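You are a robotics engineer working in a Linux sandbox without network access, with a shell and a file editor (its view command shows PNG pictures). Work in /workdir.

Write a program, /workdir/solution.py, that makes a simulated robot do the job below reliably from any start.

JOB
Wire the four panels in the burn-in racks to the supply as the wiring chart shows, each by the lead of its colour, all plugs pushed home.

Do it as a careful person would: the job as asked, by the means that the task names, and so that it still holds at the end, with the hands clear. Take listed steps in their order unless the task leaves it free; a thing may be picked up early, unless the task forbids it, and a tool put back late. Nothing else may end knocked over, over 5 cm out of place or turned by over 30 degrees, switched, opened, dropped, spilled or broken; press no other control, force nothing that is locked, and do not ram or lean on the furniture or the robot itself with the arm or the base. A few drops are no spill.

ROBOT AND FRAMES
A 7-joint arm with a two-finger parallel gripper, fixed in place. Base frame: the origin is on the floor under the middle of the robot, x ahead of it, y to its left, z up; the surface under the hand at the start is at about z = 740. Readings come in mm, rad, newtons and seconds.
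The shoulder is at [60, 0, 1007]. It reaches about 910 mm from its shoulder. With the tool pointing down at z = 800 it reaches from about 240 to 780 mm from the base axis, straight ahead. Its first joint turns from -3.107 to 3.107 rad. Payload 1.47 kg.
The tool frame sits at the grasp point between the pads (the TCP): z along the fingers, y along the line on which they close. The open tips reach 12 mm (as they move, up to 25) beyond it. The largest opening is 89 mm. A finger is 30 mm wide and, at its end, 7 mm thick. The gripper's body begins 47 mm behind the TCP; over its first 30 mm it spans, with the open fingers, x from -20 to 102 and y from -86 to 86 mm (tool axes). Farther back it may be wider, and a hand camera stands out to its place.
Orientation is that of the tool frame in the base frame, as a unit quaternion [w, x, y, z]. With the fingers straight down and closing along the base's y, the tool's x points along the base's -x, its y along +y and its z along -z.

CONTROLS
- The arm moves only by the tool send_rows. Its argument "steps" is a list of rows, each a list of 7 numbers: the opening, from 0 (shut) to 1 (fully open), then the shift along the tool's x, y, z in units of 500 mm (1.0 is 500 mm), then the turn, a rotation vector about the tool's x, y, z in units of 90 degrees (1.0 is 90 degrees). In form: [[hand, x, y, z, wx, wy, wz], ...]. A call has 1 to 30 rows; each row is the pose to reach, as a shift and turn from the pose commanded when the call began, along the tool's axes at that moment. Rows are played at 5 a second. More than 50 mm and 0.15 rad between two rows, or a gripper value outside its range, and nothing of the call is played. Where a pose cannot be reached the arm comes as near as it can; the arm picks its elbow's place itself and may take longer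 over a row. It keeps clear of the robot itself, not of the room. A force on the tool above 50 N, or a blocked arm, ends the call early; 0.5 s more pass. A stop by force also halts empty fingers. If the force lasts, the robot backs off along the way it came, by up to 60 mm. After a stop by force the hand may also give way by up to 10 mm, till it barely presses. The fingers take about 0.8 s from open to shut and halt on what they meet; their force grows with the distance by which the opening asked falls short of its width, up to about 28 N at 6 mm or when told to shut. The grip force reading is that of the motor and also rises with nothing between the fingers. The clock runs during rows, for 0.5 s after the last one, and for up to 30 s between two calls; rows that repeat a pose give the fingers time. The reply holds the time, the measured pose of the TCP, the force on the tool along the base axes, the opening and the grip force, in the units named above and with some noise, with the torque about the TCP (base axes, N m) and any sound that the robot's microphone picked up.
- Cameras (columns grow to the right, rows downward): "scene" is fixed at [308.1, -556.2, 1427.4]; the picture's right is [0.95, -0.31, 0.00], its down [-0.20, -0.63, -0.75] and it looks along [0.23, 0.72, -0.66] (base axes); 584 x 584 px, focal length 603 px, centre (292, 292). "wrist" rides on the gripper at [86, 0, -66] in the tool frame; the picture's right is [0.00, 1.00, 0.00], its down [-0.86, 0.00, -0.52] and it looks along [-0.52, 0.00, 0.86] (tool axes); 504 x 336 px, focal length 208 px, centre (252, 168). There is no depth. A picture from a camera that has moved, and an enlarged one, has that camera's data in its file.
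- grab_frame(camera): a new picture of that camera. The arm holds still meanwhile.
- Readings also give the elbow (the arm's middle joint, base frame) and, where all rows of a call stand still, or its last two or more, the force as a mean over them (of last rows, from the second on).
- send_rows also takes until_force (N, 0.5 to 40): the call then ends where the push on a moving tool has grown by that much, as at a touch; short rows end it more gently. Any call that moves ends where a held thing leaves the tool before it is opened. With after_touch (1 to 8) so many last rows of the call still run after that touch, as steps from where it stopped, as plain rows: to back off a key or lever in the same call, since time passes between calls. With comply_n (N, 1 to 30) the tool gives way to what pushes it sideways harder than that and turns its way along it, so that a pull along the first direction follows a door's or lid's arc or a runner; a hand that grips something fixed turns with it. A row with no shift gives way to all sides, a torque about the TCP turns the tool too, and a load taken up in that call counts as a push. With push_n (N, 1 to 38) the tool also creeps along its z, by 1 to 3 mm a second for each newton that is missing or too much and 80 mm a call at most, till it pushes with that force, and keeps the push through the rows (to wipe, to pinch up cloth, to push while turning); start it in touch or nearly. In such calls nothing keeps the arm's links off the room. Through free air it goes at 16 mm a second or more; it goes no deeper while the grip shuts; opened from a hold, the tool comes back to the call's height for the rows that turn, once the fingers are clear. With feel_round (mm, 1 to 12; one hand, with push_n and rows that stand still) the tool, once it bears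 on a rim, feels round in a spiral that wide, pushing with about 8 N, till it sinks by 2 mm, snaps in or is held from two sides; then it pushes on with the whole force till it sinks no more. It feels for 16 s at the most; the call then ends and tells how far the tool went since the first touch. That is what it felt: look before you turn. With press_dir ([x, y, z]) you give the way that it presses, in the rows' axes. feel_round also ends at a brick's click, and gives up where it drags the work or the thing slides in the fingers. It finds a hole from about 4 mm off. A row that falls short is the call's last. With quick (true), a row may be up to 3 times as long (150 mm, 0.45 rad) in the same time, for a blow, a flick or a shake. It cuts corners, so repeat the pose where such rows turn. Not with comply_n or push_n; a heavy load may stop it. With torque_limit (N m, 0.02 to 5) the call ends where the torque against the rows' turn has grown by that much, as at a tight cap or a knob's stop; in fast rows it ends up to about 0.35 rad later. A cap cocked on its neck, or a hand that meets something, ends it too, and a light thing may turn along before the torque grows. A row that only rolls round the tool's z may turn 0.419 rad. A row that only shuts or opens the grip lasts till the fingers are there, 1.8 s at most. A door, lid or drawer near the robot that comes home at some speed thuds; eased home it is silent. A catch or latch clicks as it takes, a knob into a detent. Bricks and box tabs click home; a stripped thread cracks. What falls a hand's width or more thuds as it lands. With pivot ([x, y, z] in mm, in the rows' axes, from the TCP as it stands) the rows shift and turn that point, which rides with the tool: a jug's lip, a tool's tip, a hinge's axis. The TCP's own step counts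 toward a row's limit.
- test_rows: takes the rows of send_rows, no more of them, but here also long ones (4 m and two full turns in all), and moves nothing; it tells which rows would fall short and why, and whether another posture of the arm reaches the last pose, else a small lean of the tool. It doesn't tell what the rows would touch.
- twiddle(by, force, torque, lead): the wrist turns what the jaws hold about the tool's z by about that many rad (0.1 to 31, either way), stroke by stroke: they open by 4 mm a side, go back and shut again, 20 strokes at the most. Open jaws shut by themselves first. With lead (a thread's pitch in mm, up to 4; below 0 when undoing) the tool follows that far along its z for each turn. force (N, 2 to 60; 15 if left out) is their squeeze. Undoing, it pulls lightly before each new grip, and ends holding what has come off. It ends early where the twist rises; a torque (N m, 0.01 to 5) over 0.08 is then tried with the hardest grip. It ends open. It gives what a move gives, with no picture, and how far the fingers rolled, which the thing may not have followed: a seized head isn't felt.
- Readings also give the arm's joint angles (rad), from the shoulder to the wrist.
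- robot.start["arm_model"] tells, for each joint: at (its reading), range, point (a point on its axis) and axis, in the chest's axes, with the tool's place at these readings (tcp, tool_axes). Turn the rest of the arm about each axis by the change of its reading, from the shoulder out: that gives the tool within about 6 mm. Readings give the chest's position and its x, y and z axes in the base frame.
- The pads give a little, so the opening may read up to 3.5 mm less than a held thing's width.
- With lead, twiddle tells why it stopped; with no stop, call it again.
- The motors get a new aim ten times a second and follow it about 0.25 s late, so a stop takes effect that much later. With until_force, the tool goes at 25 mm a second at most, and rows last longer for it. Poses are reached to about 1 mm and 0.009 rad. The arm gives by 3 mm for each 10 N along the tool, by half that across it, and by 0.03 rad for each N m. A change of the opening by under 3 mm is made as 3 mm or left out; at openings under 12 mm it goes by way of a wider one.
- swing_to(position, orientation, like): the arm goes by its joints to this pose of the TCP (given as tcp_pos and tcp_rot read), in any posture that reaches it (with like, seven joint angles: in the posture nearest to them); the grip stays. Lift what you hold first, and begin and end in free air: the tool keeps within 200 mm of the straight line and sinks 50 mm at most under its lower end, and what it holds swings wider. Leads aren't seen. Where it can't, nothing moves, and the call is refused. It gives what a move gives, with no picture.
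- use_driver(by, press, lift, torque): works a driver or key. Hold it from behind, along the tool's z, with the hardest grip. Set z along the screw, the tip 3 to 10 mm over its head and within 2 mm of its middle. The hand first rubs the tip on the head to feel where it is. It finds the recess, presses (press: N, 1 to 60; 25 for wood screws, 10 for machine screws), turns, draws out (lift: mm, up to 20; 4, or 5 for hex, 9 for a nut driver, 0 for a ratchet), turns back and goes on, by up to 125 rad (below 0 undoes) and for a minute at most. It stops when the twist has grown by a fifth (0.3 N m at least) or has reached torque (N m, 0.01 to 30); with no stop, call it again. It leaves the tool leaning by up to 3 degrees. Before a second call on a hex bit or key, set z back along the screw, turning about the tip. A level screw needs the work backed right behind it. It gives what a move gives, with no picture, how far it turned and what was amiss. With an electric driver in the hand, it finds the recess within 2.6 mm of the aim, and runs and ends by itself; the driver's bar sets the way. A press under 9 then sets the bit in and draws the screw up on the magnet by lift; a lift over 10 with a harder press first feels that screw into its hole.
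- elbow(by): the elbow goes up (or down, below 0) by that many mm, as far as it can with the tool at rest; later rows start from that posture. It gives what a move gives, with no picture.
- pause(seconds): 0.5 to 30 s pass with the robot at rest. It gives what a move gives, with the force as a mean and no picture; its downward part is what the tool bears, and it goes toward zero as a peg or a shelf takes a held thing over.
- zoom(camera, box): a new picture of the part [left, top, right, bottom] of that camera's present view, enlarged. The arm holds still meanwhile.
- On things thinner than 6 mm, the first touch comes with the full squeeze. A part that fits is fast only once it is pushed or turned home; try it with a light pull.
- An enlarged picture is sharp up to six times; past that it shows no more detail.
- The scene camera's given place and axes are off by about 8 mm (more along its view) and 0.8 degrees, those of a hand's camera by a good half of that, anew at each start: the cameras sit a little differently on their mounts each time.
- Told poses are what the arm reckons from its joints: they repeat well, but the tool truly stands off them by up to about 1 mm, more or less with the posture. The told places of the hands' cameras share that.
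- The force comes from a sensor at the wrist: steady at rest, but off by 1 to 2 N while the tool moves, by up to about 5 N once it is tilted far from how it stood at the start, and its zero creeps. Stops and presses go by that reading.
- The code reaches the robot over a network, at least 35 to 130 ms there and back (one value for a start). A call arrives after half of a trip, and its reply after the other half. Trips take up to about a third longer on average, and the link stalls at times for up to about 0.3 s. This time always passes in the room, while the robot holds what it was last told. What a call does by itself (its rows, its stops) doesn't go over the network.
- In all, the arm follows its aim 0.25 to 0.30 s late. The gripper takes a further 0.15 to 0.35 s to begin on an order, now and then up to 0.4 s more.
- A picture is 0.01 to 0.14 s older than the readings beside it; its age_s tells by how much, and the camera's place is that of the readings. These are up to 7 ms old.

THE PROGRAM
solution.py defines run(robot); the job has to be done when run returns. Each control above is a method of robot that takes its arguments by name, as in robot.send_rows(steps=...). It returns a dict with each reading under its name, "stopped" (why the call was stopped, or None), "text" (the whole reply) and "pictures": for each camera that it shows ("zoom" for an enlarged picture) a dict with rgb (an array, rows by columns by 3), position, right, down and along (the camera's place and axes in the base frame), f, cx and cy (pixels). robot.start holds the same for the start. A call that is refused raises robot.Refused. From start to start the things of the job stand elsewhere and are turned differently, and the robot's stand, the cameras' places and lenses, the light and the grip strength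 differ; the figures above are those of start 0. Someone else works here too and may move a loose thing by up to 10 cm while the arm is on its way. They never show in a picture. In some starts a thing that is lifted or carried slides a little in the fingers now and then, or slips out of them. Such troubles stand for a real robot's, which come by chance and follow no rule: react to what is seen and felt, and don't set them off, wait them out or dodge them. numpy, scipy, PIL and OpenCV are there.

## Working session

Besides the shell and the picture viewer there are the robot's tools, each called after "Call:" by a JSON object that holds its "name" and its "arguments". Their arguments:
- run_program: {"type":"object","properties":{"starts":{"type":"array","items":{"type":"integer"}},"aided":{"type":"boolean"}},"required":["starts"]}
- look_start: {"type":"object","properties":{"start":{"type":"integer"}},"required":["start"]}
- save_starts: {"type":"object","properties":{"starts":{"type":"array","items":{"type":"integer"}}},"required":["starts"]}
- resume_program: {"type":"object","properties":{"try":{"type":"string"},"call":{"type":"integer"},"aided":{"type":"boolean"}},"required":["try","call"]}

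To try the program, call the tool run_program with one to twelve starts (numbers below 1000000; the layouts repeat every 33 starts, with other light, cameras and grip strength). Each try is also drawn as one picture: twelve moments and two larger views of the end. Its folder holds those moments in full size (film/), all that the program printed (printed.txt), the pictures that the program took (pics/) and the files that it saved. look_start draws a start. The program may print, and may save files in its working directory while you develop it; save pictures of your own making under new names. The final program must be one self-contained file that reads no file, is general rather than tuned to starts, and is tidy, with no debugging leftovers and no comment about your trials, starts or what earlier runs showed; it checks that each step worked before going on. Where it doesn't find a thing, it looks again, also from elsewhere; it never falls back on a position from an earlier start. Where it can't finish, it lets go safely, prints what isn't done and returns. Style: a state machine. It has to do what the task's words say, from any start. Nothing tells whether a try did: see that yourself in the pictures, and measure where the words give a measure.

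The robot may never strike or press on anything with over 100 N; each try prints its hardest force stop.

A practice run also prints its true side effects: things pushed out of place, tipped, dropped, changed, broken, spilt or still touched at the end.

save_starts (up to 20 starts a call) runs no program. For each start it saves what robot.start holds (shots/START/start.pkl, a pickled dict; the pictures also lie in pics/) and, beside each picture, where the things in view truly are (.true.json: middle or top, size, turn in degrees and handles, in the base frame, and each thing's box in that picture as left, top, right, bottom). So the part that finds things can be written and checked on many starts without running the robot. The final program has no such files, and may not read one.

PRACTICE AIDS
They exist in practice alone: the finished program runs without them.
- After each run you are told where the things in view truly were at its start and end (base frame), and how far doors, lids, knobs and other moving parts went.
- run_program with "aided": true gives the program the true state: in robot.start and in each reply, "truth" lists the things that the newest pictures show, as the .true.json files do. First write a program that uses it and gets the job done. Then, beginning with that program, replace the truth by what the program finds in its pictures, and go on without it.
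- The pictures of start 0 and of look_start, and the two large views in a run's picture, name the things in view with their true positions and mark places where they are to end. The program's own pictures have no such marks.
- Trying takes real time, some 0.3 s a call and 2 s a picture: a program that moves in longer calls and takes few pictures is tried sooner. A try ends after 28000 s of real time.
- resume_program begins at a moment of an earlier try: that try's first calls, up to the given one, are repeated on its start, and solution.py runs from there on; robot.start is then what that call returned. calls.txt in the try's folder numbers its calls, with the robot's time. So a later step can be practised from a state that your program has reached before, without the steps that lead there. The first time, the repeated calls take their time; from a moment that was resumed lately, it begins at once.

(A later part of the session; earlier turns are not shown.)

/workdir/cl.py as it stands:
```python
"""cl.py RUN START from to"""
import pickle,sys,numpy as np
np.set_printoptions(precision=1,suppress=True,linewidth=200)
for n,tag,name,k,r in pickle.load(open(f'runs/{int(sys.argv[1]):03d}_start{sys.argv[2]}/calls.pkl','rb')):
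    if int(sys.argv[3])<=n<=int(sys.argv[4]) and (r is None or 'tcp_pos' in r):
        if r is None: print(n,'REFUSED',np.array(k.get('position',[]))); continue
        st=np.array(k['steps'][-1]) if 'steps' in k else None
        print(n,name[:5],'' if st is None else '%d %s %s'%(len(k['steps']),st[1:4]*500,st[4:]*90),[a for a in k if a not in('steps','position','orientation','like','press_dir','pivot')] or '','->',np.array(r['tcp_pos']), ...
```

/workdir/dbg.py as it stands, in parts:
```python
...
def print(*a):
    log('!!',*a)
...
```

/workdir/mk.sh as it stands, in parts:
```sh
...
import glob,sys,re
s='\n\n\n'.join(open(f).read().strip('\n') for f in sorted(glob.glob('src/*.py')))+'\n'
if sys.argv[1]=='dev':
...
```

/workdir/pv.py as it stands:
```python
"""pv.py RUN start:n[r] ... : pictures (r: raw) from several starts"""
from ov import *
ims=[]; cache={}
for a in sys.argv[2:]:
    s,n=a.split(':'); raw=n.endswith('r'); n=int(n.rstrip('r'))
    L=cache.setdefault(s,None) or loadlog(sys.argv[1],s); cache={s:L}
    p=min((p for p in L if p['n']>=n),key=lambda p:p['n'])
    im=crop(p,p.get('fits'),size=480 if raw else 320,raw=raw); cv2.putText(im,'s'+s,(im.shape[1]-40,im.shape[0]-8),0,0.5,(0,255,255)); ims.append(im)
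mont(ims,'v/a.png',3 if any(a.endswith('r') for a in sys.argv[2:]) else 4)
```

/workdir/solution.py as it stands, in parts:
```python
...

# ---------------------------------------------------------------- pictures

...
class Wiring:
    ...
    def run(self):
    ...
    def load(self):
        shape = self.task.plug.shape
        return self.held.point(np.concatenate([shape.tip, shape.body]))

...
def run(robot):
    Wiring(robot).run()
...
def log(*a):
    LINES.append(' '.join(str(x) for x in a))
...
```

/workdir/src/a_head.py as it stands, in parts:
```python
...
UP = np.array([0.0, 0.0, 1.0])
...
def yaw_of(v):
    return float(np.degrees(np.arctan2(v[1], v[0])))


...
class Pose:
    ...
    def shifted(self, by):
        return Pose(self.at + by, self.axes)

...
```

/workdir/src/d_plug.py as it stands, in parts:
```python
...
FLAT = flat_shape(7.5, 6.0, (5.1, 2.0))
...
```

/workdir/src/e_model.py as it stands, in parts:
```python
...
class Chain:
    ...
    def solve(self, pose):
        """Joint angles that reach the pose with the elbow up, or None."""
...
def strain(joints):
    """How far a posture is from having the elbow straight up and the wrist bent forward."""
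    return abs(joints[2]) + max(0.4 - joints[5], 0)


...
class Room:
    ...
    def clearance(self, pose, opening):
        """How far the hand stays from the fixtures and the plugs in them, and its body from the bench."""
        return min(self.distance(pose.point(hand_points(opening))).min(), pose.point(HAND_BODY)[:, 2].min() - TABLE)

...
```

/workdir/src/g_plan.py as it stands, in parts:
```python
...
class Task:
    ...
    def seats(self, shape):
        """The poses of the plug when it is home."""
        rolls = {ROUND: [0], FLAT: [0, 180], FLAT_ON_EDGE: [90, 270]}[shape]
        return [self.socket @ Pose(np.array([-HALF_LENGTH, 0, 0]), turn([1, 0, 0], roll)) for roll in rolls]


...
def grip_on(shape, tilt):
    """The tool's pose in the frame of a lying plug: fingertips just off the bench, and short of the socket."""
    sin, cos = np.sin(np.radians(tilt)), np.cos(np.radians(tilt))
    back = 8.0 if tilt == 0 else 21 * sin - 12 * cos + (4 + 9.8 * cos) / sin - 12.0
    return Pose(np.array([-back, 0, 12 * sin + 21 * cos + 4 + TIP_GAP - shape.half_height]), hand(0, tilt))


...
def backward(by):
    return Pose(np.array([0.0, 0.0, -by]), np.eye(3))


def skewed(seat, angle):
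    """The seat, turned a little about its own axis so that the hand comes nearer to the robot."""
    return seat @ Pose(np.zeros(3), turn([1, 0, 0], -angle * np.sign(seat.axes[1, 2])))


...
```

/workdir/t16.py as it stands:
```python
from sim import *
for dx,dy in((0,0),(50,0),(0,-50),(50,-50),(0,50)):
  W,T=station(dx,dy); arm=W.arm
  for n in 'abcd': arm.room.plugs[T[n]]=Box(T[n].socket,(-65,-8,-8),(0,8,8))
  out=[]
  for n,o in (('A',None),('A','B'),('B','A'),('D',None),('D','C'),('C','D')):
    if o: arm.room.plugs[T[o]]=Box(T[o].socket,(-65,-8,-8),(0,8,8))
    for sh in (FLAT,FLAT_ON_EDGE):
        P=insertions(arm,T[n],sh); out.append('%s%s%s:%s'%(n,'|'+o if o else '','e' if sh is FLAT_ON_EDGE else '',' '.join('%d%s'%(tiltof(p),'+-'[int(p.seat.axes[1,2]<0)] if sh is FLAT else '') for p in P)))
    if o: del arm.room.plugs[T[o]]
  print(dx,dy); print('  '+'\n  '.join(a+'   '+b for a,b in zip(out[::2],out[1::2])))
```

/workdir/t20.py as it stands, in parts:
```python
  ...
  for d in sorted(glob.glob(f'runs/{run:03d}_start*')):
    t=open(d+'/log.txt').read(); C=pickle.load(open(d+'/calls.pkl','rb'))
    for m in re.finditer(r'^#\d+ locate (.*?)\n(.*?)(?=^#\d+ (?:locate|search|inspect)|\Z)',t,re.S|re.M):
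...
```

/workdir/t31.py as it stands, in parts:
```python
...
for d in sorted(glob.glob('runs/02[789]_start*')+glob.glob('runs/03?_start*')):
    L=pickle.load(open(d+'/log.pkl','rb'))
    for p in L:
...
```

```bash
cd /workdir; python t16.py; cat src/c_fix.py | sed -n 1,158p
```

```text
0 0
  A:55- 60- 50- 45- 40- 35- 30-   Ae:55 60 50 65 45 40 35 30
  A|B:60-   A|Be:55 60 50 65 45 40 35 30
  B|A:55- 60- 65-   B|Ae:55 60 50 65 45 40 35 30
  D:55+ 60+ 50+ 65+ 45+ 40+ 35+ 30+ 60- 65-   De:55 60 50 65 45 40 35 30
  D|C:60+ 65+ 60- 65-   D|Ce:55 60 50 65 45 40 35 30
  C|D:65+ 60- 65-   C|De:55 60 50 65 45 40 35
50 0
  A:35- 30-   Ae:55 50 45 40 35 30
  A|B:   A|Be:55 50 45 40 35 30
  B|A:55-   B|Ae:55 60 50 65 45 40 35 30
  D:55+ 60+ 50+ 65+ 45+ 40+ 35+ 30+   De:55 60 50 65 45 40 35 30
  D|C:60+ 65+   D|Ce:55 60 50 65 45 40 35 30
  C|D:65+ 65-   C|De:55 60 50 65 45 40
0 -50
  A:55- 60- 50- 65- 45- 40- 35- 30-   Ae:55 60 50 65 45 40 35 30
  A|B:60- 65-   A|Be:55 60 50 65 45 40 35 30
  B|A:55- 60- 65-   B|Ae:55 60 50 65 45 40 35 30
  D:55+ 60+ 50+ 65+ 45+ 40+ 35+ 30+   De:55 60 50 65 45 40 35 30
  D|C:60+ 65+   D|Ce:55 60 50 65 45 40 35 30
  C|D:65+ 60- 65-   C|De:55 60 50 65 45 40 35 30
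50 -50
  A:45- 40- 35- 30-   Ae:55 60 50 65 45 40 35 30
  A|B:   A|Be:55 60 50 65 45 40 35 30
  B|A:55- 60- 65-   B|Ae:55 60 50 65 45 40 35 30
  D:55+ 60+ 50+ 65+ 45+ 40+ 35+ 30+   De:55 60 50 65 45 40 35 30
  D|C:60+ 65+   D|Ce:55 60 50 65 45 40 35 30
  C|D:65+   C|De:55 60 50 65 45 40 35 30
0 50
  A:45- 40- 35- 30-   Ae:55 50 45 40 35 30
  A|B:   A|Be:55 50 45 40 35 30
  B|A:55- 60- 65-   B|Ae:55 60 50 65 45 40 35 30
  D:55+ 60+ 50+ 65+ 45+ 40+ 35+ 30+ 55- 60- 50- 65-   De:55 60 50 65 45 40 35 30
  D|C:60+ 65+ 55- 60- 50- 65-   D|Ce:55 60 50 65 45 40 35 30
  C|D:65+ 60- 65-   C|De:55 60 50 65 45 40
# ---------------------------------------------------------------- fixtures

SLOT_HEIGHT, SLOT_PITCH, BLOCK_WIDTH = 35.5, 82.0, 17.0
HOLE_HEIGHT, HOLE_PITCH = 40.0, 48.0
GLYPHS = {
    "A": "..##.. ..##.. .####. .#..#. .####. ###### #....#",
    "B": "#####. ##..## ##..## #####. ##..## ##..## #####.",
    "C": ".####. ##..## ##.... ##.... ##.... ##..## .####.",
    "D": "####.. ##.### ##..## ##..## ##..## ##.### ####..",
    "1": ".###.. ####.. ..##.. ..##.. ..##.. ..##.. ######",
    "2": ".####. ##..## ....## ...##. .###.. ##.... ######",
    "3": ".####. ##..## ....## ..###. ....## ##..## .####.",
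    "4": "...##. ..###. .####. .#.##. ##.##. ###### ...##.",
}


def find_racks(view):
    """Rough middles of the racks: pairs of red socket blocks on green boards."""
    boards = tone(view.rgb, "green") > 0.5
    blocks = [view.on_level(middle_of(blob), TABLE + SLOT_HEIGHT - 5)
              for blob in blobs(grown(tone(view.rgb, "red") > 0.5, 1), 16)
              if (grown(blob, 3) & boards).sum() > 0.12 * blob.sum()]
    return [(a + b) / 2 for a, b in itertools.combinations(blocks, 2)
            if abs(np.linalg.norm(a - b) - SLOT_PITCH) < 12 and abs(a[0] - b[0]) < 40]


def find_slots(view, near):
    """Pixel places of a rack's two slots, the left one first, or None."""
    red = tone(view.rgb, "red") > 0.5
    redness = view.rgb[..., 0] - view.rgb[..., 1:].mean(axis=2)
    found = []
    for blob in blobs(ndimage.binary_fill_holes(red) & ~red, 20):
        inner = grown(blob, 2)
        rim = np.median(redness[grown(inner, 1) & ~inner])
        uv = middle_of(ramp(redness / max(rim, 1.0), 0.8, 0.2) * inner)
        outline = view.on_level(np.argwhere(blob)[:, ::-1], TABLE + SLOT_HEIGHT)[:, :2]
        short, long = sorted(cv2.minAreaRect(outline.astype(np.float32))[1])
        place = view.on_level(uv, TABLE + SLOT_HEIGHT)
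        if 2 < short < 9.5 and 8 < long < 16 and np.linalg.norm(place - near) < 110:
            found.append((place, uv))
    found.sort(key=lambda item: -item[0][1])
    for a, b in itertools.combinations(found, 2):
        if abs(np.linalg.norm(a[0] - b[0]) - SLOT_PITCH) < 7:
            return np.array([a[1], b[1]])
    return None


def block_offset(view, block):
    """How far along the pose's y a slot's red block is seen from there; 0 where it is partly hidden."""
    sides = np.arange(-16, 16.1, 0.2)
    redness = view.rgb[..., 0] - view.rgb[..., 1:].max(axis=2)
    profile = sample(redness, view.project(block.point(grid([-1.5, 0, 1.5], sides, [6]).reshape(3, -1, 3)))).max(axis=0)
    red = sides[profile > 0.4 * np.percentile(profile, 75)]
    return (red[0] + red[-1]) / 2 if len(red) and abs(red[-1] - red[0] - BLOCK_WIDTH) < 1 else 0.0


def find_holes(view):
    """Pixel places of the supply's four round sockets, from left to right, or None."""
    bright = view.rgb.mean(axis=2)
    share = bright / (ndimage.grey_closing(bright, size=(45, 45)) + 1)
    found = []
    for blob in blobs(ndimage.binary_fill_holes(share < 0.65), 60):
        outline = max(cv2.findContours(blob.astype(np.uint8), cv2.RETR_EXTERNAL, cv2.CHAIN_APPROX_NONE)[0], key=len)
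        if len(outline) < 12 or blob.sum() > 2500:
            continue
        wide, high = cv2.fitEllipse(outline)[1]
        if abs(np.pi * (wide + 1) * (high + 1) / 4 / blob.sum() - 1) < 0.07:
            core = ndimage.binary_erosion(blob, iterations=2)
            uv = middle_of(np.maximum(ramp(share, 0.85, 0.45) * grown(blob, 2), core))
            found.append((view.on_level(uv, TABLE + HOLE_HEIGHT), uv))
    found.sort(key=lambda item: -item[0][1])
    for four in itertools.combinations(found[:20], 4):
        steps = np.diff([place for place, _ in four], axis=0)
        if np.abs(steps - steps.mean(axis=0)).max() < 2.5 and abs(np.linalg.norm(steps[1]) - HOLE_PITCH) < 6:
            return np.array([uv for _, uv in four])
    return None


def triangulate(mount, sightings, heights):
    """Fit the camera's mount and the sockets' places to all sightings: (view, socket numbers, pixels)."""
    places = np.zeros((len(heights), 3))
    for view, numbers, uv in sightings:
        places[numbers] = view.on_level(uv, TABLE + heights[numbers[0]])

    def misses(x):
        mount.set(x[:6])
        points = x[6:].reshape(-1, 3)
        seen = [(view.project(points[numbers]) - uv).ravel() / view.pixels_per_mm(points[numbers[0]])
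                for view, numbers, uv in sightings]
        level = (points[:, 2] - TABLE - heights) / 6
        gaps = np.linalg.norm(points[[0, 2, 4]] - points[[1, 3, 7]], axis=1)
        spacing = gaps - [SLOT_PITCH, SLOT_PITCH, 3 * HOLE_PITCH]
        return np.concatenate(seen + [x[:3] / 25, x[3:6] / 3, level, spacing])

    fit = least_squares(misses, np.r_[np.zeros(6), places.ravel()], loss="soft_l1", f_scale=0.5)
    return fit.x[6:].reshape(-1, 3), float(np.sqrt(np.mean(misses(fit.x) ** 2)))


def glyph_scores(patch, names):
    """How well the bright sign in the middle of a patch matches each of these glyphs."""
    patch = cv2.normalize(patch, None, 0, 255, cv2.NORM_MINMAX).astype(np.uint8)
    mask = cv2.threshold(patch, 0, 1, cv2.THRESH_BINARY + cv2.THRESH_OTSU)[1]
    inside = [blob for blob in blobs(mask, 0.015 * mask.size) if blob.sum() == blob[1:-1, 1:-1].sum()]
    if not inside:
        return np.zeros(len(names))
    sign = max(inside, key=np.sum)
    sign = sign[ndimage.find_objects(sign.astype(int))[0]].astype(np.float32)
    sign = cv2.resize(sign, (6, 7), interpolation=cv2.INTER_AREA).ravel()
    shapes = [[cell == "#" for cell in GLYPHS[name].replace(" ", "")] for name in names]
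    return np.nan_to_num([np.corrcoef(sign, shape)[0, 1] for shape in shapes])


def label_scores(view, centre, right, up, names, dark=False):
    """Glyph scores of a label that spans centre +- right and +- up."""
    across, down = np.meshgrid(np.linspace(-1, 1, 72), np.linspace(-1, 1, 72))
    points = centre + across[..., None] * right - down[..., None] * up
    if not view.sees(centre, 8):
        return np.zeros(len(names))
    return glyph_scores(sample(view.rgb, view.project(points)).mean(axis=2) * (-1 if dark else 1), names)


def assign(scores, names):
    """Give each of four signs its own name; None where the signs leave a doubt."""
    scores = np.asarray(scores)
    rows, columns = linear_sum_assignment(-scores)
    best = scores[rows, columns]
    return [names[k] for k in columns] if np.sort(best)[1] > 0.55 else None


def read_chart(view):
    """The chart's rows as (panel, colour, channel), or None."""
    value = view.rgb.max(axis=2)
    dark = value < 0.5 * np.percentile(value, 85)
    solid = ndimage.binary_opening(ndimage.binary_fill_holes(dark), np.ones((19, 19)))
    tiles = []
    for blob in blobs(solid, 400):
        wide, high = cv2.boundingRect(blob.astype(np.uint8))[2:]
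        surround = grown(blob, 6) & ~grown(blob, 3)
        if 0.7 < wide / high < 1.7 and 0.7 * wide * high < blob.sum() < 4500 and dark[surround].mean() < 0.25:
            slant = np.polyfit(*np.nonzero(blob), 1)[0]
            square = np.stack(np.meshgrid(*[np.linspace(-0.5, 0.5, 72)] * 2), axis=-1)
            patch = sample(np.where(blob, value, np.percentile(value[blob], 20)).astype(np.float32),
                           middle_of(blob) + square @ [[blob.sum() / high, 0], [slant * high, high]])
            if glyph_scores(patch, GLYPHS).max() > 0.55:
                tiles.append((middle_of(blob), patch))
    if len(tiles) != 8:
        return None
    tiles.sort(key=lambda tile: tile[0][0])
    left, right = (sorted(side, key=lambda tile: tile[0][1]) for side in (tiles[:4], tiles[4:]))
    panels = assign([glyph_scores(patch, "ABCD") for _, patch in left], "ABCD")
    channels = assign([glyph_scores(patch, "1234") for _, patch in right], "1234")
    bars = np.array([np.linspace(a[0], b[0], 30)[6:-6] for a, b in zip(left, right)])
    bands = bars[:, None] + grid([0], np.linspace(-0.35, 0.35, 15))[:, None] * np.linalg.norm(left[1][0] - left[0][0])
    tones = np.array([sample(tone(view.rgb, name), bands).mean(axis=2).max(axis=1) for name in COLOURS[:3]]).T
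    colours = assign(np.c_[tones, 1 - tones.max(axis=1)], COLOURS)
    return list(zip(panels, colours, channels)) if panels and colours and channels else None
```

```bash
cd /workdir; cat > rp.py <<'E'
"""replay(run,start,upto,src=None) -> namespace, W : feeds the recorded replies to the program up to a call"""
import pickle,glob,numpy as np
class Halt(BaseException): pass
def replay(run,start,upto,current=False):
    d=f'runs/{run:03d}_start{start}'
    src=open(d+'/solution.py').read().split('STATES=')[0] if not current else ''.join(open(f).read() for f in sorted(glob.glob('src/*.py')))
    import types,sys
    mod=types.ModuleType('sol'); sys.modules['sol']=mod; ns=mod.__dict__; exec(compile(src,'sol.py','exec'),ns)
    calls=pickle.load(open(d+'/calls.pkl','rb')); pics={}
    for p in pickle.load(open(d+'/log.pkl','rb')): pics.setdefault(p['n'],[]).append(p)
    class R:
        class Refused(Exception): pass
        def __init__(s):
            s.i=0
            s.start=pickle.load(open(f'shots/{start}/start.pkl','rb')) if glob.glob(f'shots/{start}/start.pkl') else None
        def __getattr__(s,name):
            def call(**k):
                n,tag,nm,kk,r=calls[s.i]
                if n>upto: raise Halt()
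                s.i+=1
                assert nm==name,(n,nm,name)
                if r is None: raise s.Refused('x')
                r=dict(r); r['pictures']={('zoom' if name=='zoom' else 'wrist'):p for p in pics.get(n,[])}
                return r
            return call
    W=ns['Wiring'](R())
    try: W.run()
    except Halt: pass
    return ns,W
E
ls shots | tr '\n' ' '
```

```text
0 1 10 11 12 13 14 15 16 17 18 19 2 3 4 5 6 7 8 9 
```

Call:
{"name": "save_starts", "arguments": {"starts": [45,46,68]}}

```text
shots/45: start.pkl, pics/000_scene.true.json, pics/000_wrist.true.json
shots/46: start.pkl, pics/000_scene.true.json, pics/000_wrist.true.json
shots/68: start.pkl, pics/000_scene.true.json, pics/000_wrist.true.json
```

```bash
cd /workdir; cat > t40.py <<'E'
from rp import *
np.set_printoptions(precision=1,suppress=True,linewidth=200)
ns,W=replay(32,45,229); globals().update({k:v for k,v in ns.items() if not k.startswith('__')})
t=W.task; arm=W.arm
print(t.name,t.socket.at,[ (x.name,x.socket.at,round(yaw_of(x.socket.axes[:,1]),1)) for x in W.tasks if x.kind=='flat'])
for seat in t.seats(FLAT):
  for tilt in (65,60,55,50,45):
    for sk in (0,1.5,3):
      p=skewed(seat,sk)@grip_on(FLAT,tilt)
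      P=[arm.chain.solve(p.shifted(r*UP)) for r in (0,40)]
      print(round(seat.axes[1,2]),tilt,sk,[round(arm.room.clearance(p@backward(b),FLAT.opening),1) for b in (0,40,80)],[None if j is None else round(strain(j),2) for j in P], None if any(j is None for j in P) else round(np.abs(P[0]-P[1]).max(),2))
E
python t40.py
```

```text
chart: A yellow 3, B white 1, C red 4, D blue 2
white lead to panel B [686.5 351.1 773.8] [('yellow lead to panel A', array([687.5, 433.1, 773.9]), -0.7), ('white lead to panel B', array([686.5, 351.1, 773.8]), -0.7), ('blue lead to panel D', array([ 684.8, -260. ,  773.8]), -0.6), ('red lead to panel C', array([ 685.7, -177.9,  773.4]), -0.6)]
-1 65 0 [np.float64(1.0), np.float64(32.7), np.float64(36.8)] [np.float64(0.02), np.float64(0.02)] 0.06
-1 65 1.5 [np.float64(1.0), np.float64(32.4), np.float64(39.0)] [np.float64(0.02), np.float64(0.02)] 0.06
-1 65 3 [np.float64(1.0), np.float64(32.2), np.float64(41.3)] [np.float64(0.02), np.float64(0.02)] 0.06
-1 60 0 [np.float64(0.3), np.float64(19.2), np.float64(36.3)] [np.float64(0.03), np.float64(0.02)] 0.06
-1 60 1.5 [np.float64(0.3), np.float64(18.9), np.float64(38.8)] [np.float64(0.03), np.float64(0.02)] 0.06
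-1 60 3 [np.float64(0.3), np.float64(18.7), np.float64(41.3)] [np.float64(0.03), np.float64(0.02)] 0.06
-1 55 0 [np.float64(-0.1), np.float64(5.6), np.float64(35.4)] [np.float64(0.03), np.float64(0.03)] 0.07
-1 55 1.5 [np.float64(-0.1), np.float64(5.5), np.float64(35.4)] [np.float64(0.03), np.float64(0.03)] 0.07
-1 55 3 [np.float64(-0.1), np.float64(5.4), np.float64(35.4)] [np.float64(0.03), np.float64(0.03)] 0.07
-1 50 0 [np.float64(-0.1), np.float64(-5.7), np.float64(20.4)] [np.float64(0.03), np.float64(0.03)] 0.07
-1 50 1.5 [np.float64(-0.1), np.float64(-5.7), np.float64(20.4)] [np.float64(0.03), np.float64(0.03)] 0.07
-1 50 3 [np.float64(-0.1), np.float64(-5.7), np.float64(20.4)] [np.float64(0.03), np.float64(0.03)] 0.07
-1 45 0 [np.float64(0.4), np.float64(-15.9), np.float64(5.3)] [np.float64(0.04), np.float64(0.03)] 0.07
-1 45 1.5 [np.float64(0.4), np.float64(-16.0), np.float64(5.3)] [np.float64(0.04), np.float64(0.03)] 0.07
-1 45 3 [np.float64(0.4), np.float64(-16.4), np.float64(5.3)] [np.float64(0.04), np.float64(0.03)] 0.07
1 65 0 [np.float64(1.0), np.float64(18.4), np.float64(17.9)] [None, None] None
1 65 1.5 [np.float64(1.0), np.float64(17.7), np.float64(17.2)] [None, None] None
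1 65 3 [np.float64(1.0), np.float64(17.1), np.float64(16.6)] [None, None] None
1 60 0 [np.float64(0.3), np.float64(13.7), np.float64(12.4)] [None, None] None
1 60 1.5 [np.float64(0.3), np.float64(12.8), np.float64(11.4)] [None, None] None
1 60 3 [np.float64(0.3), np.float64(12.1), np.float64(10.7)] [None, None] None
1 55 0 [np.float64(-2.0), np.float64(9.8), np.float64(7.4)] [None, None] None
1 55 1.5 [np.float64(-1.9), np.float64(8.7), np.float64(6.0)] [None, None] None
1 55 3 [np.float64(-1.9), np.float64(7.8), np.float64(5.1)] [None, None] None
1 50 0 [np.float64(-5.6), np.float64(7.0), np.float64(5.5)] [None, None] None
1 50 1.5 [np.float64(-5.6), np.float64(5.4), np.float64(3.5)] [None, None] None
1 50 3 [np.float64(-3.8), np.float64(4.1), np.float64(1.4)] [None, None] None
1 45 0 [np.float64(-7.4), np.float64(5.6), np.float64(5.5)] [None, None] None
1 45 1.5 [np.float64(-5.8), np.float64(3.6), np.float64(3.4)] [None, None] None
1 45 3 [np.float64(-3.7), np.float64(1.7), np.float64(1.2)] [None, None] None
```

```bash
cd /workdir; grep -h mount runs/03[12]*/log.txt | sed 's/.*\] \[array//' | tr -d 'ary()[],' | awk '{printf "%s/%s ", $3,$6}'; echo; grep -n "heard\|!!" runs/032_start46/log.txt; sed -n '/locate white lead to panel/,$p' runs/032_start46/log.txt | head -70
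```

```text
779.6/775.2 780./775. 779.3/775.1 780.8/776.2 778.7/774.4 779.6/775.2 780.1/775.4 778.3/774.4 780.2/775.3 779.5/775. 779.5/775.3 780.6/775.9 780./775.6 778.9/775.2 778.7/773.9 780.4/775.6 780./775.2 779.2/775.1 779.7/774.9 780.1/775.8 780.1/775.7 779.1/775.1 779.4/774.8 782.5/777.2 
2:!! chart: A yellow 3, B white 1, C red 4, D blue 2
84:      #242 heard None stopped in row 4: the force on the tool passed its limit at 50 N (the readings are from after the stop); the commanded pose is now the measured one [-0.3, 0.4, 1.3]
86:!! grasp: a move ended early: stopped in row 4: the force on the tool passed its limit at 50 N (the readings are from after the stop); the commanded pose is now the measured one
90:      #243 heard None the force on the tool passed its limit at 50 N (the readings are from after the stop); the commanded pose is now the measured one [-0.2, 0.7, 1.1]
91:!! lay_down: a move ended early: the force on the tool passed its limit at 50 N (the readings are from after the stop); the commanded pose is now the measured one
95:      #245 heard pop  [1.5, -2.1, -1.3]
123:!! inspect: the yellow lead to panel A has come out
#224 locate white lead to panel B
   crowded
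   at [573.6 332.7 746. ] yaw 63 ([574.0, 331.0, 746.0], 145.0) 15.0 tilt 55
#232 grasp 
      fit#238 flat 15.0 0.62 0.85 [ 0.1 -0.2  0. ] [-0.   0.  -0.4]
      shut 15.2 tips 3.6
      #242 heard None stopped in row 4: the force on the tool passed its limit at 50 N (the readings are from after the stop); the commanded pose is now the measured one [-0.3, 0.4, 1.3]
   width 15.2
!! grasp: a move ended early: stopped in row 4: the force on the tool passed its limit at 50 N (the readings are from after the stop); the commanded pose is now the measured one
#242 recover 
#242 lay_down 
   lay [500.  522.7 746. ] 103 3
      #243 heard None the force on the tool passed its limit at 50 N (the readings are from after the stop); the commanded pose is now the measured one [-0.2, 0.7, 1.1]
!! lay_down: a move ended early: the force on the tool passed its limit at 50 N (the readings are from after the stop); the commanded pose is now the measured one
#243 recover 
#243 lay_down 
   lay [500.  522.7 746. ] 103 3
      #245 heard pop  [1.5, -2.1, -1.3]
#251 inspect 
      fit#258 round 12.0 0.60 1.00 [-2.4  2.1 -0. ] [-3.2 -1.1 -6.8]
      fit#258 round 12.0 0.59 1.00 [1.6 2.1 0. ] [-3.  -0.5 -6.8]
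      fit#258 round 12.0 0.59 1.00 [ 5.6  2.1 -0.6] [-3.3 -0.2 -6.8]
   out yellow lead to channel 3 2.415344332650889 [640.0, 108.0, 780.0]
      fit#260 round 12.0 0.48 1.00 [0.9 0.4 0.1] [-2.8  1.2 -1.1]
      fit#260 round 12.0 0.48 1.00 [4.8 0.4 0.4] [-2.7  1.2 -1. ]
      fit#260 round 12.0 0.48 1.00 [8.8 0.4 0.3] [-2.9  1.1 -1. ]
   out blue lead to channel 2 -0.8344018198145862 [642.0, 154.0, 780.0]
      fit#262 round 12.0 0.62 1.00 [ 0.5 -0.  -0.1] [ 4.9 -2.1  0.4]
      fit#262 round 12.0 0.60 1.00 [ 4.5 -0.1  0.1] [-0.2 -2.1  0.2]
      fit#262 round 12.0 0.60 1.00 [ 8.5 -0.   0. ] [ 0.  -1.6  0.3]
   out white lead to channel 1 -0.48846763526227926 [642.0, 202.0, 780.0]
      fit#264 round 12.0 0.53 1.00 [ 0.4 -0.   0.2] [ 1.2  0.5 -0.1]
      fit#264 round 12.0 0.53 1.00 [ 4.4 -0.1  0.2] [ 1.6  0.9 -0.2]
      fit#264 round 12.0 0.53 1.00 [ 8.4 -0.1  0.2] [-1.1  0.8 -0.2]
   out red lead to channel 4 -0.4335136358031397 [642.0, 58.0, 780.0]
      fit#267 flat 15.0 0.38 0.00 [ 1.7 -0.6 -0.6] [-2.2  7.5 -1.8]
      fit#267 flat 15.0 0.37 0.00 [ 5.9 -0.3 -0.7] [-1.4  7.1 -0.9]
      fit#267 flat 15.0 0.37 0.00 [ 9.4 -0.7 -0.5] [-1.3  7.3 -0.6]
      fit#272 flat 15.0 0.38 0.00 [14.8 -1.5  0.1] [-0.8  1.3  2.8]
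      fit#272 flat 15.0 0.30 0.00 [15.8 -0.6  1. ] [-0.3  0.7 -3. ]
      fit#272 flat 15.0 0.23 0.00 [ 6.7 -1.  -0.5] [-0.9  0.9 -2.3]
      fit#279 flat 15.0 0.37 0.01 [-2.2  0.4 -1.7] [ 5.8 -1.1 -0.2]
      fit#279 flat 15.0 0.37 0.00 [ 1.3 -0.1 -1.7] [ 5.8 -1.4 -0.7]
      fit#279 flat 15.0 0.37 0.00 [ 5.1 -0.3 -1.7] [ 5.9 -0.7  0.3]
   out yellow lead to panel A None [549.0, 558.0, 750.0]
!! inspect: the yellow lead to panel A has come out
#279 search yellow lead to panel A
#283 locate yellow lead to panel A
   at [550.  558.7 749.2] yaw 19 ([549.0, 558.0, 750.0], 125.0) 15.0 tilt 55
#288 grasp 
      fit#293 flat 15.0 0.52 1.00 [ 0.2  0.2 -0. ] [ 0.  -0.   0.1]
      shut 15.2 tips 4.1
      fit#298 flat 15.0 0.44 1.00 [ 0.2  0.5 -1. ] [-0.  -0.9 -1.5]
      fit#298 flat 15.0 0.46 1.00 [ 0.5  1.1 -3.2] [-0.  -2.1  0.1]
   width 15.2
#298 carry 
      fit#303 flat 15.0 0.43 1.00 [ 2.7 -1.1 -2.1] [-0.  -0.6  0.5]
      fit#303 flat 15.0 0.44 1.00 [ 2.8 -1.5 -3.3] [-0.  -2.   0.4]
      block -0.0
#305 insert 
      press [ 0.9 -0.8  0.8] [-0.1  0.2 -0.2] ['snap']
#319 release 
#321 locate white lead to panel B
   at [498.4 527.5 746. ] yaw 99 ([499.0, 526.0, 746.0], -174.0) 15.0 tilt 55
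#331 tow white lead to panel B
   pinch [504.5 491.1 765.8] plug [498.4 527.5 746. ]
   to [460.  451.1 768. ] [476.1 483.1 746. ]
   pinched 3.3 [504.1 491.1 765.8] 27.8
#350 search white lead to panel B
#355 locate white lead to panel B
```

```bash
cd /workdir; grep -n "mount\|press\|felt\|!!" runs/032_start77/log.txt | head -40; python cl.py 32 46 236 250; python pv.py 32 46:238r 46:237r; ls runs/032_start46/film
```

```text
2:!! chart: A yellow 3, B white 1, C red 4, D blue 2
3:   mount [ -3.6   0.9 -10.4] [array([653.5, 110.3, 782.5]), array([680.5, 489.8, 777.2])]
17:      press [ 1.2 -0.6  0.2] [-0.1  0.3 -0. ] ['snap']
31:      press [-0.3 -0.7 -2.6] [0.1 0.1 0.1] ['snap']
45:      press [ 1.1 -0.2 -1.8] [ 0.1  0.1 -0. ] ['snap']
59:      press [ 1.2 -1.1 -2.3] [0.  0.5 0.2] ['snap']
75:      press [ 1.2  0.5 -0.9] [0.1 0.1 0.1] ['snap']
90:      press [-0.9  0.2 -0.2] [0.  0.2 0.2] ['snap']
106:      press [ 2.8 -0.7 -1.1] [0.  0.1 0. ] ['snap']
129:      press [-4.8  0.3 -0.1] [ 0.  -0.   0.1] []
130:      felt [ 1.7 -0.1 -1.7] [-1.  -0.5 -1.5] ['snap']
131:      press2 [ 1.7 -0.1 -1.7] [-1.  -0.5 -1.5] ['snap']
236 swing   -> [569.5 323.8 809.1] [-0.2 -0.1  1. ] 26.4  
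237 send_ 2 [-21.3   0.   14.9] [0. 0. 0.] ['until_force'] -> [569.4 324.  783.8] [ 0.2 -0.2  1.4] 26.4  
239 send_ 3 [-6.6  0.   4.6] [0. 0. 0.] ['until_force'] -> [569.1 323.9 775.4] [0.  0.5 1.4] 26.4  
240 send_ 2 [-4.9  0.   3.4] [0. 0. 0.]  -> [568.9 324.  770.4] [-0.7  0.1  1.5] 26.4  
241 send_ 3 [0. 0. 0.] [0. 0. 0.]  -> [569.2 323.7 769.4] [0.2 0.  1.6] 15.2  
242 send_ 4 [ 32.8   0.  -22.9] [0. 0. 0.]  -> [570.1 323.1 809.7] [-0.3  0.4  1.3] 15.2  stopped in row 4: the force on the tool passe
243 swing   -> [571.6 324.5 836.4] [-0.2  0.7  1.1] 15.2  the force on the tool passed its limit at 50 
244 swing   -> [571.1 324.8 911.2] [0.6 0.5 0.6] 15.2  
245 swing   -> [532.5 383.  910.8] [ 1.5 -2.1 -1.3] 15.2 pop 
246 swing   -> [531.3 386.6 814.7] [-0.3  1.7  0.5] 15.2  
247 send_ 4 [ 4.1  0.  46. ] [0. 0. 0.]  -> [523.  425.2 791.6] [-0.2  1.2  0.1] 15.2  
248 send_ 7 [45.1  0.  78.3] [0. 0. 0.]  -> [502.3 513.1 784.1] [0.2 0.3 0.1] 15.2  
249 send_ 5 [-11.1   0.    7.7] [0. 0. 0.] ['until_force'] -> [502.  512.8 774.3] [0.2 1.1 1.2] 15.2  stopped in row 5: the force on the tool chang
250 send_ 3 [0. 0. 0.] [0. 0. 0.]  -> [502.  512.8 774.2] [0.2 1.6 0.5] 30.0  
00_0s.png
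01_25s.png
02_60s.png
03_86s.png
04_126s.png
05_157s.png
06_222s.png
07_281s.png
08_394s.png
09_488s.png
10_643s.png
11_713s.png
```

```bash
cd /workdir; grep "   out" runs/032_start77/log.txt | tail -8; sed -n 60,135p runs/032_start77/log.txt | grep -v "fit#"; for s in 40 41 45 46 47 49 52 66 68 70 75 77; do echo $s $(grep mount runs/032_start$s/log.txt) $(grep "out .* panel A" runs/032_start$s/log.txt | tail -1 | sed 's/.*\[/[/'); done
```

```text
   out yellow lead to channel 3 0.17768113984775946 [642.0, 106.0, 780.0]
   out blue lead to channel 2 -0.24803908108190917 [642.0, 154.0, 780.0]
   out white lead to channel 1 -0.5281085222993412 [642.0, 202.0, 780.0]
   out red lead to channel 4 0.562314394659508 [642.0, 58.0, 780.0]
   out yellow lead to panel A -2.8118564809384448 [685.0, 485.0, 789.0]
   out white lead to panel B -3.1924197612582925 [685.0, 403.0, 789.0]
   out blue lead to panel D -1.1797445847382733 [685.0, -207.0, 789.0]
   out red lead to panel C -1.7378412463073116 [685.0, -125.0, 789.0]
#173 release 
#175 search yellow lead to panel A
#185 locate yellow lead to panel A
   at [482.9 481.3 746. ] yaw 86 ([487.0, 476.0, 746.0], -32.0) 15.0 tilt 55
#192 grasp 
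      shut 14.9 tips 2.3
   width 14.9
#201 carry 
      block 0.4
#208 insert 
      press [ 1.2  0.5 -0.9] [0.1 0.1 0.1] ['snap']
#221 release 
#223 locate white lead to panel B
   at [511.  426.7 746. ] yaw 111 ([514.0, 423.0, 746.0], -22.0) 15.0 tilt 55
#232 grasp 
      shut 15.1 tips 2.1
   width 15.1
#246 carry 
      block -0.6
#255 insert 
      press [-0.9  0.2 -0.2] [0.  0.2 0.2] ['snap']
#267 release 
#269 search blue lead to panel D
#282 locate blue lead to panel D
   at [ 491.3 -166.6  747.4] yaw -94 ([490.0, -168.0, 746.0], -174.0) 15.0 tilt 55
#289 grasp 
      shut 14.9 tips 2.7
   width 14.9
#298 carry 
      block -0.4
#305 insert 
      press [ 2.8 -0.7 -1.1] [0.  0.1 0. ] ['snap']
#317 release 
#319 locate red lead to panel C
   at [ 377.1 -112.8  746. ] yaw -98 ([376.0, -113.0, 746.0], -175.0) 15.0 tilt None
#328 grasp 
      shut 15.1 tips 1.0
   width 15.1
#336 lay_down 
   lay [ 420.  -238.7  746. ] -117 3
#344 locate red lead to panel C
   at [ 420.5 -239.1  747.3] yaw -116 ([420.0, -240.0, 746.0], -153.0) 15.0 tilt 65
#352 grasp 
      shut 14.9 tips 2.8
   width 14.9
#363 carry 
      block -0.6
#372 insert 
      press [-4.8  0.3 -0.1] [ 0.  -0.   0.1] []
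      felt [ 1.7 -0.1 -1.7] [-1.  -0.5 -1.5] ['snap']
      press2 [ 1.7 -0.1 -1.7] [-1.  -0.5 -1.5] ['snap']
#388 release 
#390 inspect 
40 mount [0.7 3.2 7. ] [array([654.1, 106.3, 780. ]), array([683.9, 485.7, 775.6])] [685.0, 485.0, 789.0]
41 mount [3. 1.5 0. ] [array([655.2, 106.7, 778.9]), array([685.4, 486.2, 775.2])] [685.0, 485.0, 789.0]
45 mount [ 2.9 -0.4 3.1] [array([655.2, 53.3, 778.7]), array([687.5, 433.1, 773.9])] [685.0, 435.0, 789.0]
46 mount [0.7 1.6 0.3] [array([654.8, 107.2, 780.4]), array([685.2, 486.7, 775.6])] [685.0, 486.0, 789.0]
47 mount [-2.6 -0.5 1.9] [array([655.6, 105.6, 780. ]), array([685.6, 484.9, 775.2])] [685.0, 484.0, 789.0]
49 mount [ 1.4 -2.5 -5.2] [array([655.6, 107.1, 779.2]), array([685.1, 486.6, 775.1])] [686.0, 485.0, 789.0]
52 mount [3.9 5.6 4.5] [array([655.1, 106.3, 779.7]), array([686. , 485.9, 774.9])] [685.0, 485.0, 789.0]
66 mount [ 1.8 -4.2 -1.1] [array([655.3, 106.2, 780.1]), array([685.3, 485. , 775.8])] [684.0, 485.0, 790.0]
68 mount [ 2.8 0.1 -2. ] [array([654.6, 55.4, 780.1]), array([684.7, 434.8, 775.7])] [685.0, 435.0, 789.0]
70 mount [-0.7 0.7 -3.1] [array([654.6, 105.2, 779.1]), array([684.9, 484.2, 775.1])] [686.0, 485.0, 789.0]
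75 mount [-1. -4.3 1.8] [array([654.6, 55.4, 779.4]), array([685.2, 435.1, 774.8])] [685.0, 435.0, 789.0]
77 mount [ -3.6 0.9 -10.4] [array([653.5, 110.3, 782.5]), array([680.5, 489.8, 777.2])] [685.0, 485.0, 789.0]
```

View /workdir/v/a.png

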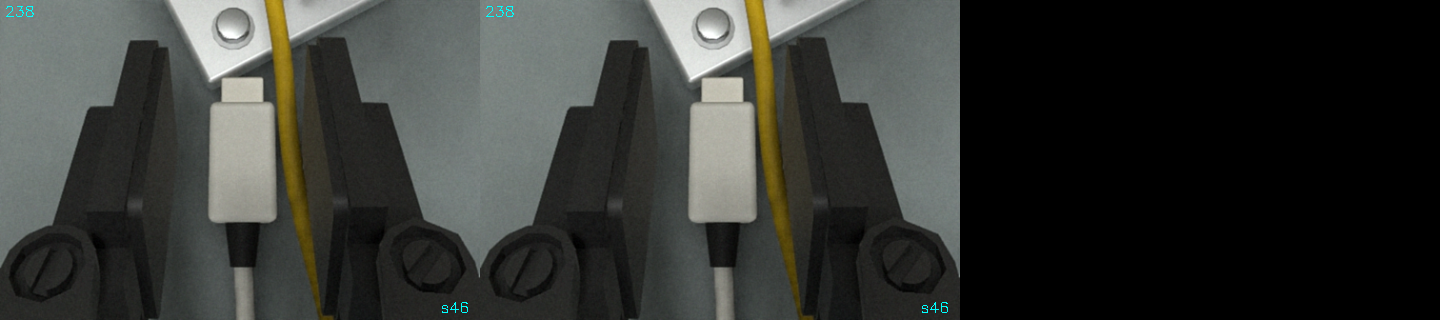

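```bash
cd /workdir; cat > solution.py <<'E'
import numpy as np, cv2
from scipy.spatial.transform import Rotation
def run(robot):
    r=robot.start
    R=Rotation.from_quat(np.roll(r['tcp_rot'],-1)).as_matrix()
    ims=[]
    def shot():
        a=robot.zoom(camera='wrist',box=[168,150,336,262])['pictures']['zoom']['rgb']
        b=robot.zoom(camera='scene',box=[200,130,380,250])['pictures']['zoom']['rgb']
        ims.append(np.vstack([cv2.resize(np.asarray(a),(480,320)),cv2.resize(np.asarray(b),(480,320))]))
    shot()
    for k in range(3):
        up=R.T@[0,0,1.]
        rows=[[0,*(up*10*(i+1)/500),0,0,0] for i in range(3)]
        d=robot.send_rows(steps=rows,until_force=4)
        print(d['tcp_pos'],d['wrist_force'],d['gripper_width'],d['stopped'])
        shot()
    cv2.imwrite('lift.png',np.hstack(ims)[...,::-1])
E
head -5 runs/032_start46/calls.txt; grep -n "^ *24[0-3]" runs/032_start46/calls.txt | cut -c1-150
```

```text
1 1.8 s swing_to
2 3.8 s swing_to
3 6.0 s swing_to
4 6.2 s grab_frame
5 8.1 s swing_to
240:240 329.5 s send_rows
241:241 335.5 s send_rows
242:242 337.3 s send_rows
243:243 339.3 s swing_to
```

Call:
{"name": "resume_program", "arguments": {"try": "032_start46", "call": 241}}

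```text
start 46: the program ran to its end; ended at 342 s after 11 calls; force stops 0; side effects: burn white lead a is still touched; burn yellow lead is still touched; picture: runs/034_start46/film.png
truly, at the start (base frame, mm): red test lead middle [455.0, 160.0, 742.0]; flat red plug middle [454.0, -100.0, 746.0], turned -104.0 degrees; round red plug middle [423.0, 415.0, 746.0], turned 35.0 degrees; yellow test lead middle [494.0, 229.0, 743.0]; flat yellow plug middle [458.0, 485.0, 746.0], turned -91.0 degrees; round yellow plug middle [594.0, -2.0, 746.0], turned 18.0 degrees; blue test lead middle [494.0, 99.0, 743.0]; flat blue plug middle [493.0, -160.0, 746.0], turned -145.0 degrees; round blue plug middle [446.0, 353.0, 746.0], turned 4.0 degrees; white test lead middle [546.0, 29.0, 742.0]; flat white plug middle [567.0, 289.0, 746.0], turned -117.0 degrees; round white plug middle [523.0, -233.0, 746.0], turned -6.0 degrees
truly, at the end (base frame, mm): red test lead middle [473.0, 68.0, 750.0]; flat red plug middle [454.0, -108.0, 746.0], turned 11.0 degrees; yellow test lead middle [601.0, 310.0, 819.0]; flat yellow plug middle [685.0, 485.0, 789.0], turned 91.0 degrees; blue test lead middle [518.0, 58.0, 753.0]; flat blue plug middle [478.0, -172.0, 747.0], turned 168.0 degrees; white test lead middle [554.0, 162.0, 774.0]; flat white plug middle [572.0, 329.0, 820.0], turned -20.0 degrees; wiring chart middle [887.0, 127.0, 908.0], turned -87.0 degrees
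[569.8, 323.7, 784.0] [-0.3, 0.1, 1.4] 15.2 stopped in row 3: the force on the tool changed by as much as was asked; the commanded pose now lies on the row's line, as far along as the tool got
[569.1, 323.1, 813.5] [-0.3, 0.4, 1.1] 15.2 None
[568.9, 323.9, 843.4] [-0.4, 0.1, 1.2] 15.2 None
```

```bash
cd /workdir; ls runs | tail -3; ls runs/034_start46
```

```text
032_start75
032_start77
034_start46
calls.txt
film
film.png
lift.png
pics
printed.txt
solution.py
```

View /workdir/runs/034_start46/lift.png

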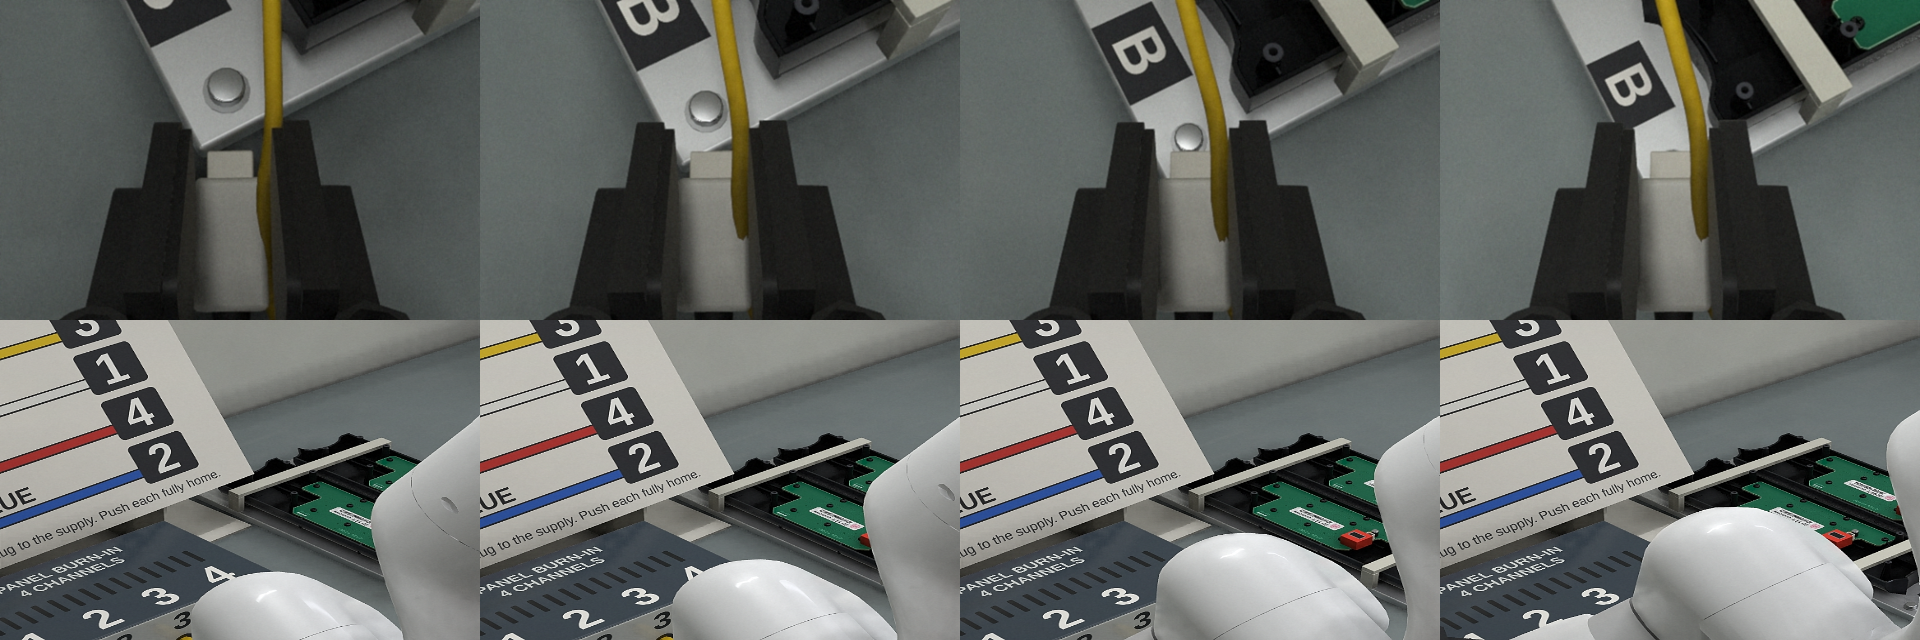

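```bash
cd /workdir; for s in 46 68; do n=$(grep -A30 "locate red lead to panel" runs/032_start$s/log.txt | grep "insert" | tail -1 | sed 's/#\([0-9]*\).*/\1/'); echo "== $s $n"; grep -A3 "#$n insert" runs/032_start$s/log.txt; python cl.py 32 $s $n $((n+18)); done; grep "out red lead to panel" runs/032_start{46,68}/log.txt
```

```text
== 46 460
#460 insert 
      press [-2.2  0.1  0.3] [-0.2 -0.   0.1] ['snap']
#471 release 
#473 inspect 
461 send_ 1 [ 1.3 -0.3  1.6] [0. 0. 0.]  -> [ 685.6 -143.5  812. ] [0.7 0.7 1.1] 14.9  
462 send_ 1 [0.9 0.  1.8] [0. 0. 0.]  -> [ 685.6 -143.5  809.4] [0.6 1.1 1.7] 14.9  
463 send_ 1 [0.9 0.  1.8] [0. 0. 0.]  -> [ 685.7 -143.5  807.8] [1.1 0.9 1.4] 14.9  
464 send_ 1 [0.9 0.1 1.8] [0. 0. 0.]  -> [ 685.9 -143.8  806.8] [0.8 0.9 2.7] 14.9  
465 send_ 1 [0.7 0.3 1.9] [0. 0. 0.]  -> [ 685.4 -143.6  805.9] [1.5 0.5 4.5] 14.9  
466 send_ 1 [ 0.8 -0.1  1.8] [0. 0. 0.]  -> [ 685.5 -143.9  805. ] [-0.3 -0.2  6.9] 14.9  
467 send_ 1 [2.1 0.4 2.8] [0. 0. 0.]  -> [ 685.8 -143.9  804.3] [-1.1  0.6  9.6] 14.9  
468 send_ 1 [1.9 0.6 3. ] [0. 0. 0.]  -> [ 685.8 -144.   804.1] [-0.9  1.  13.8] 14.9  
469 send_ 1 [1.8 0.6 3. ] [0. 0. 0.]  -> [ 685.8 -144.1  803.9] [-4.4  1.6 19.8] 14.9  
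470 send_ 1 [1.6 1.8 3.1] [0. 0. 0.]  -> [ 685.4 -143.8  800.8] [ 0.1  1.4 18.3] 14.9 snap 
471 send_ 1 [ -5.6  -3.5 -11.6] [0. 0. 0.]  -> [ 685.7 -143.6  801.1] [1.5 1.1 2.9] 14.9  
472 send_ 3 [0. 0. 0.] [0. 0. 0.]  -> [ 685.3 -143.9  801. ] [0.7 0.7 1.8] 26.7  
473 send_ 26 [  -0.9   -0.  -129.9] [0. 0. 0.] ['until_force'] -> [ 685.3 -208.4  913.4] [0.9 0.7 1.5] 26.7  
474 swing   -> [ 678.9 -202.3  926.3] [0.1 1.2 0.5] 26.7  
475 swing   -> [ 611.3 -195.   899.1] [ 0.8 -0.3  0.7] 26.7  
476 swing   -> [ 602.8 -121.8  923.1] [ 0.7 -1.9  0.6] 26.7  
477 swing   -> [585.6 108.2 939.4] [ 0.1 -1.7  1.5] 26.7  
478 swing   -> [586.2 107.3 914.7] [ 0.3 -1.7  1.9] 26.7  
== 68 337
#337 insert 
      press [-0.1  0.6 -0.5] [-0.1 -0.  -0.2] ['snap']
#350 release 
      #352 ['out of reach, approached as far as the arm can: row 16 (row 16: the arm is stretched; short by 5.0 mm and 0.0 '] [-0.5  1.3  0.1  0.4  0.4  1.7  1.1]
338 send_ 1 [ 0.9 -0.   1.8] [0. 0. 0.]  -> [ 684.6 -194.7  812.1] [ 0.  -0.2  0.8] 14.9  
339 send_ 1 [ 1.  -0.3  1.7] [0. 0. 0.]  -> [ 685.4 -195.3  810.2] [ 0.1 -0.2  0.9] 14.9  
340 send_ 1 [0.6 0.3 1.9] [0. 0. 0.]  -> [ 685.1 -194.1  808.1] [ 0.1 -0.6  1.1] 14.9  
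341 send_ 1 [1.4 0.1 1.5] [0. 0. 0.]  -> [ 684.4 -195.1  806. ] [-0.1 -0.3  1.1] 14.9  
342 send_ 1 [ 0.7 -0.4  1.9] [0. 0. 0.]  -> [ 685.1 -193.9  805.1] [0.3 0.1 2.3] 14.9  
343 send_ 1 [1.5 0.1 1.5] [0. 0. 0.]  -> [ 685.5 -194.2  803.9] [0.1 1.5 4. ] 14.9  
344 send_ 1 [1.3 0.3 1.6] [0. 0. 0.]  -> [ 685.6 -194.1  803.6] [-0.7  1.4  6.6] 14.9  
345 send_ 1 [1.2 0.2 3.3] [0. 0. 0.]  -> [ 685.7 -194.2  802.9] [-2.2  1.7 10.3] 14.9  
346 send_ 1 [1.1 0.8 3.4] [0. 0. 0.]  -> [ 685.5 -194.2  802.8] [-0.9  0.4 14.3] 14.9  
347 send_ 1 [1.5 0.3 3.2] [0. 0. 0.]  -> [ 685.4 -194.2  800.9] [-1.8  0.7 16.1] 14.9  
348 send_ 1 [1.4 0.6 3.2] [0. 0. 0.]  -> [ 685.4 -194.3  799. ] [-1.5  0.5 18.7] 14.9  
349 send_ 1 [1.5 0.5 3.2] [0. 0. 0.]  -> [ 685.5 -194.3  798.8] [-3.1  1.  23.5] 14.9 snap 
350 send_ 1 [ -6.9  -3.  -14.9] [0. 0. 0.]  -> [ 685.7 -194.2  799.1] [0.3 0.3 3.2] 14.9  
351 send_ 3 [0. 0. 0.] [0. 0. 0.]  -> [ 685.7 -194.4  798.8] [ 0.1 -0.3  0.8] 26.9  
352 send_ 26 [  -2.1    0.  -129.5] [0. 0. 0.] ['until_force'] -> [ 684.4 -229.   864.3] [ 0.1 -0.1  0.7] 26.9  
353 send_ 3 [-15.    0.1 -26. ] [0. 0. 0.] ['until_force'] -> [ 683.1 -229.   883.6] [ 0.2 -0.2  0.5] 26.9  
354 send_ 8 [-38.2  56.3 -23.9] [0. 0. 0.] ['until_force'] -> [ 626.5 -207.4  923.2] [ 0.2 -0.1  0.7] 26.9  
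355 swing   -> [ 626.2 -208.2  947.8] [ 0.1 -0.1  0.4] 26.9  
runs/032_start46/log.txt:   out red lead to panel C 1.8682377501183964 [686.0, -124.0, 791.0]
runs/032_start68/log.txt:   out red lead to panel C 1.4508168370339263 [686.0, -174.0, 791.0]
```

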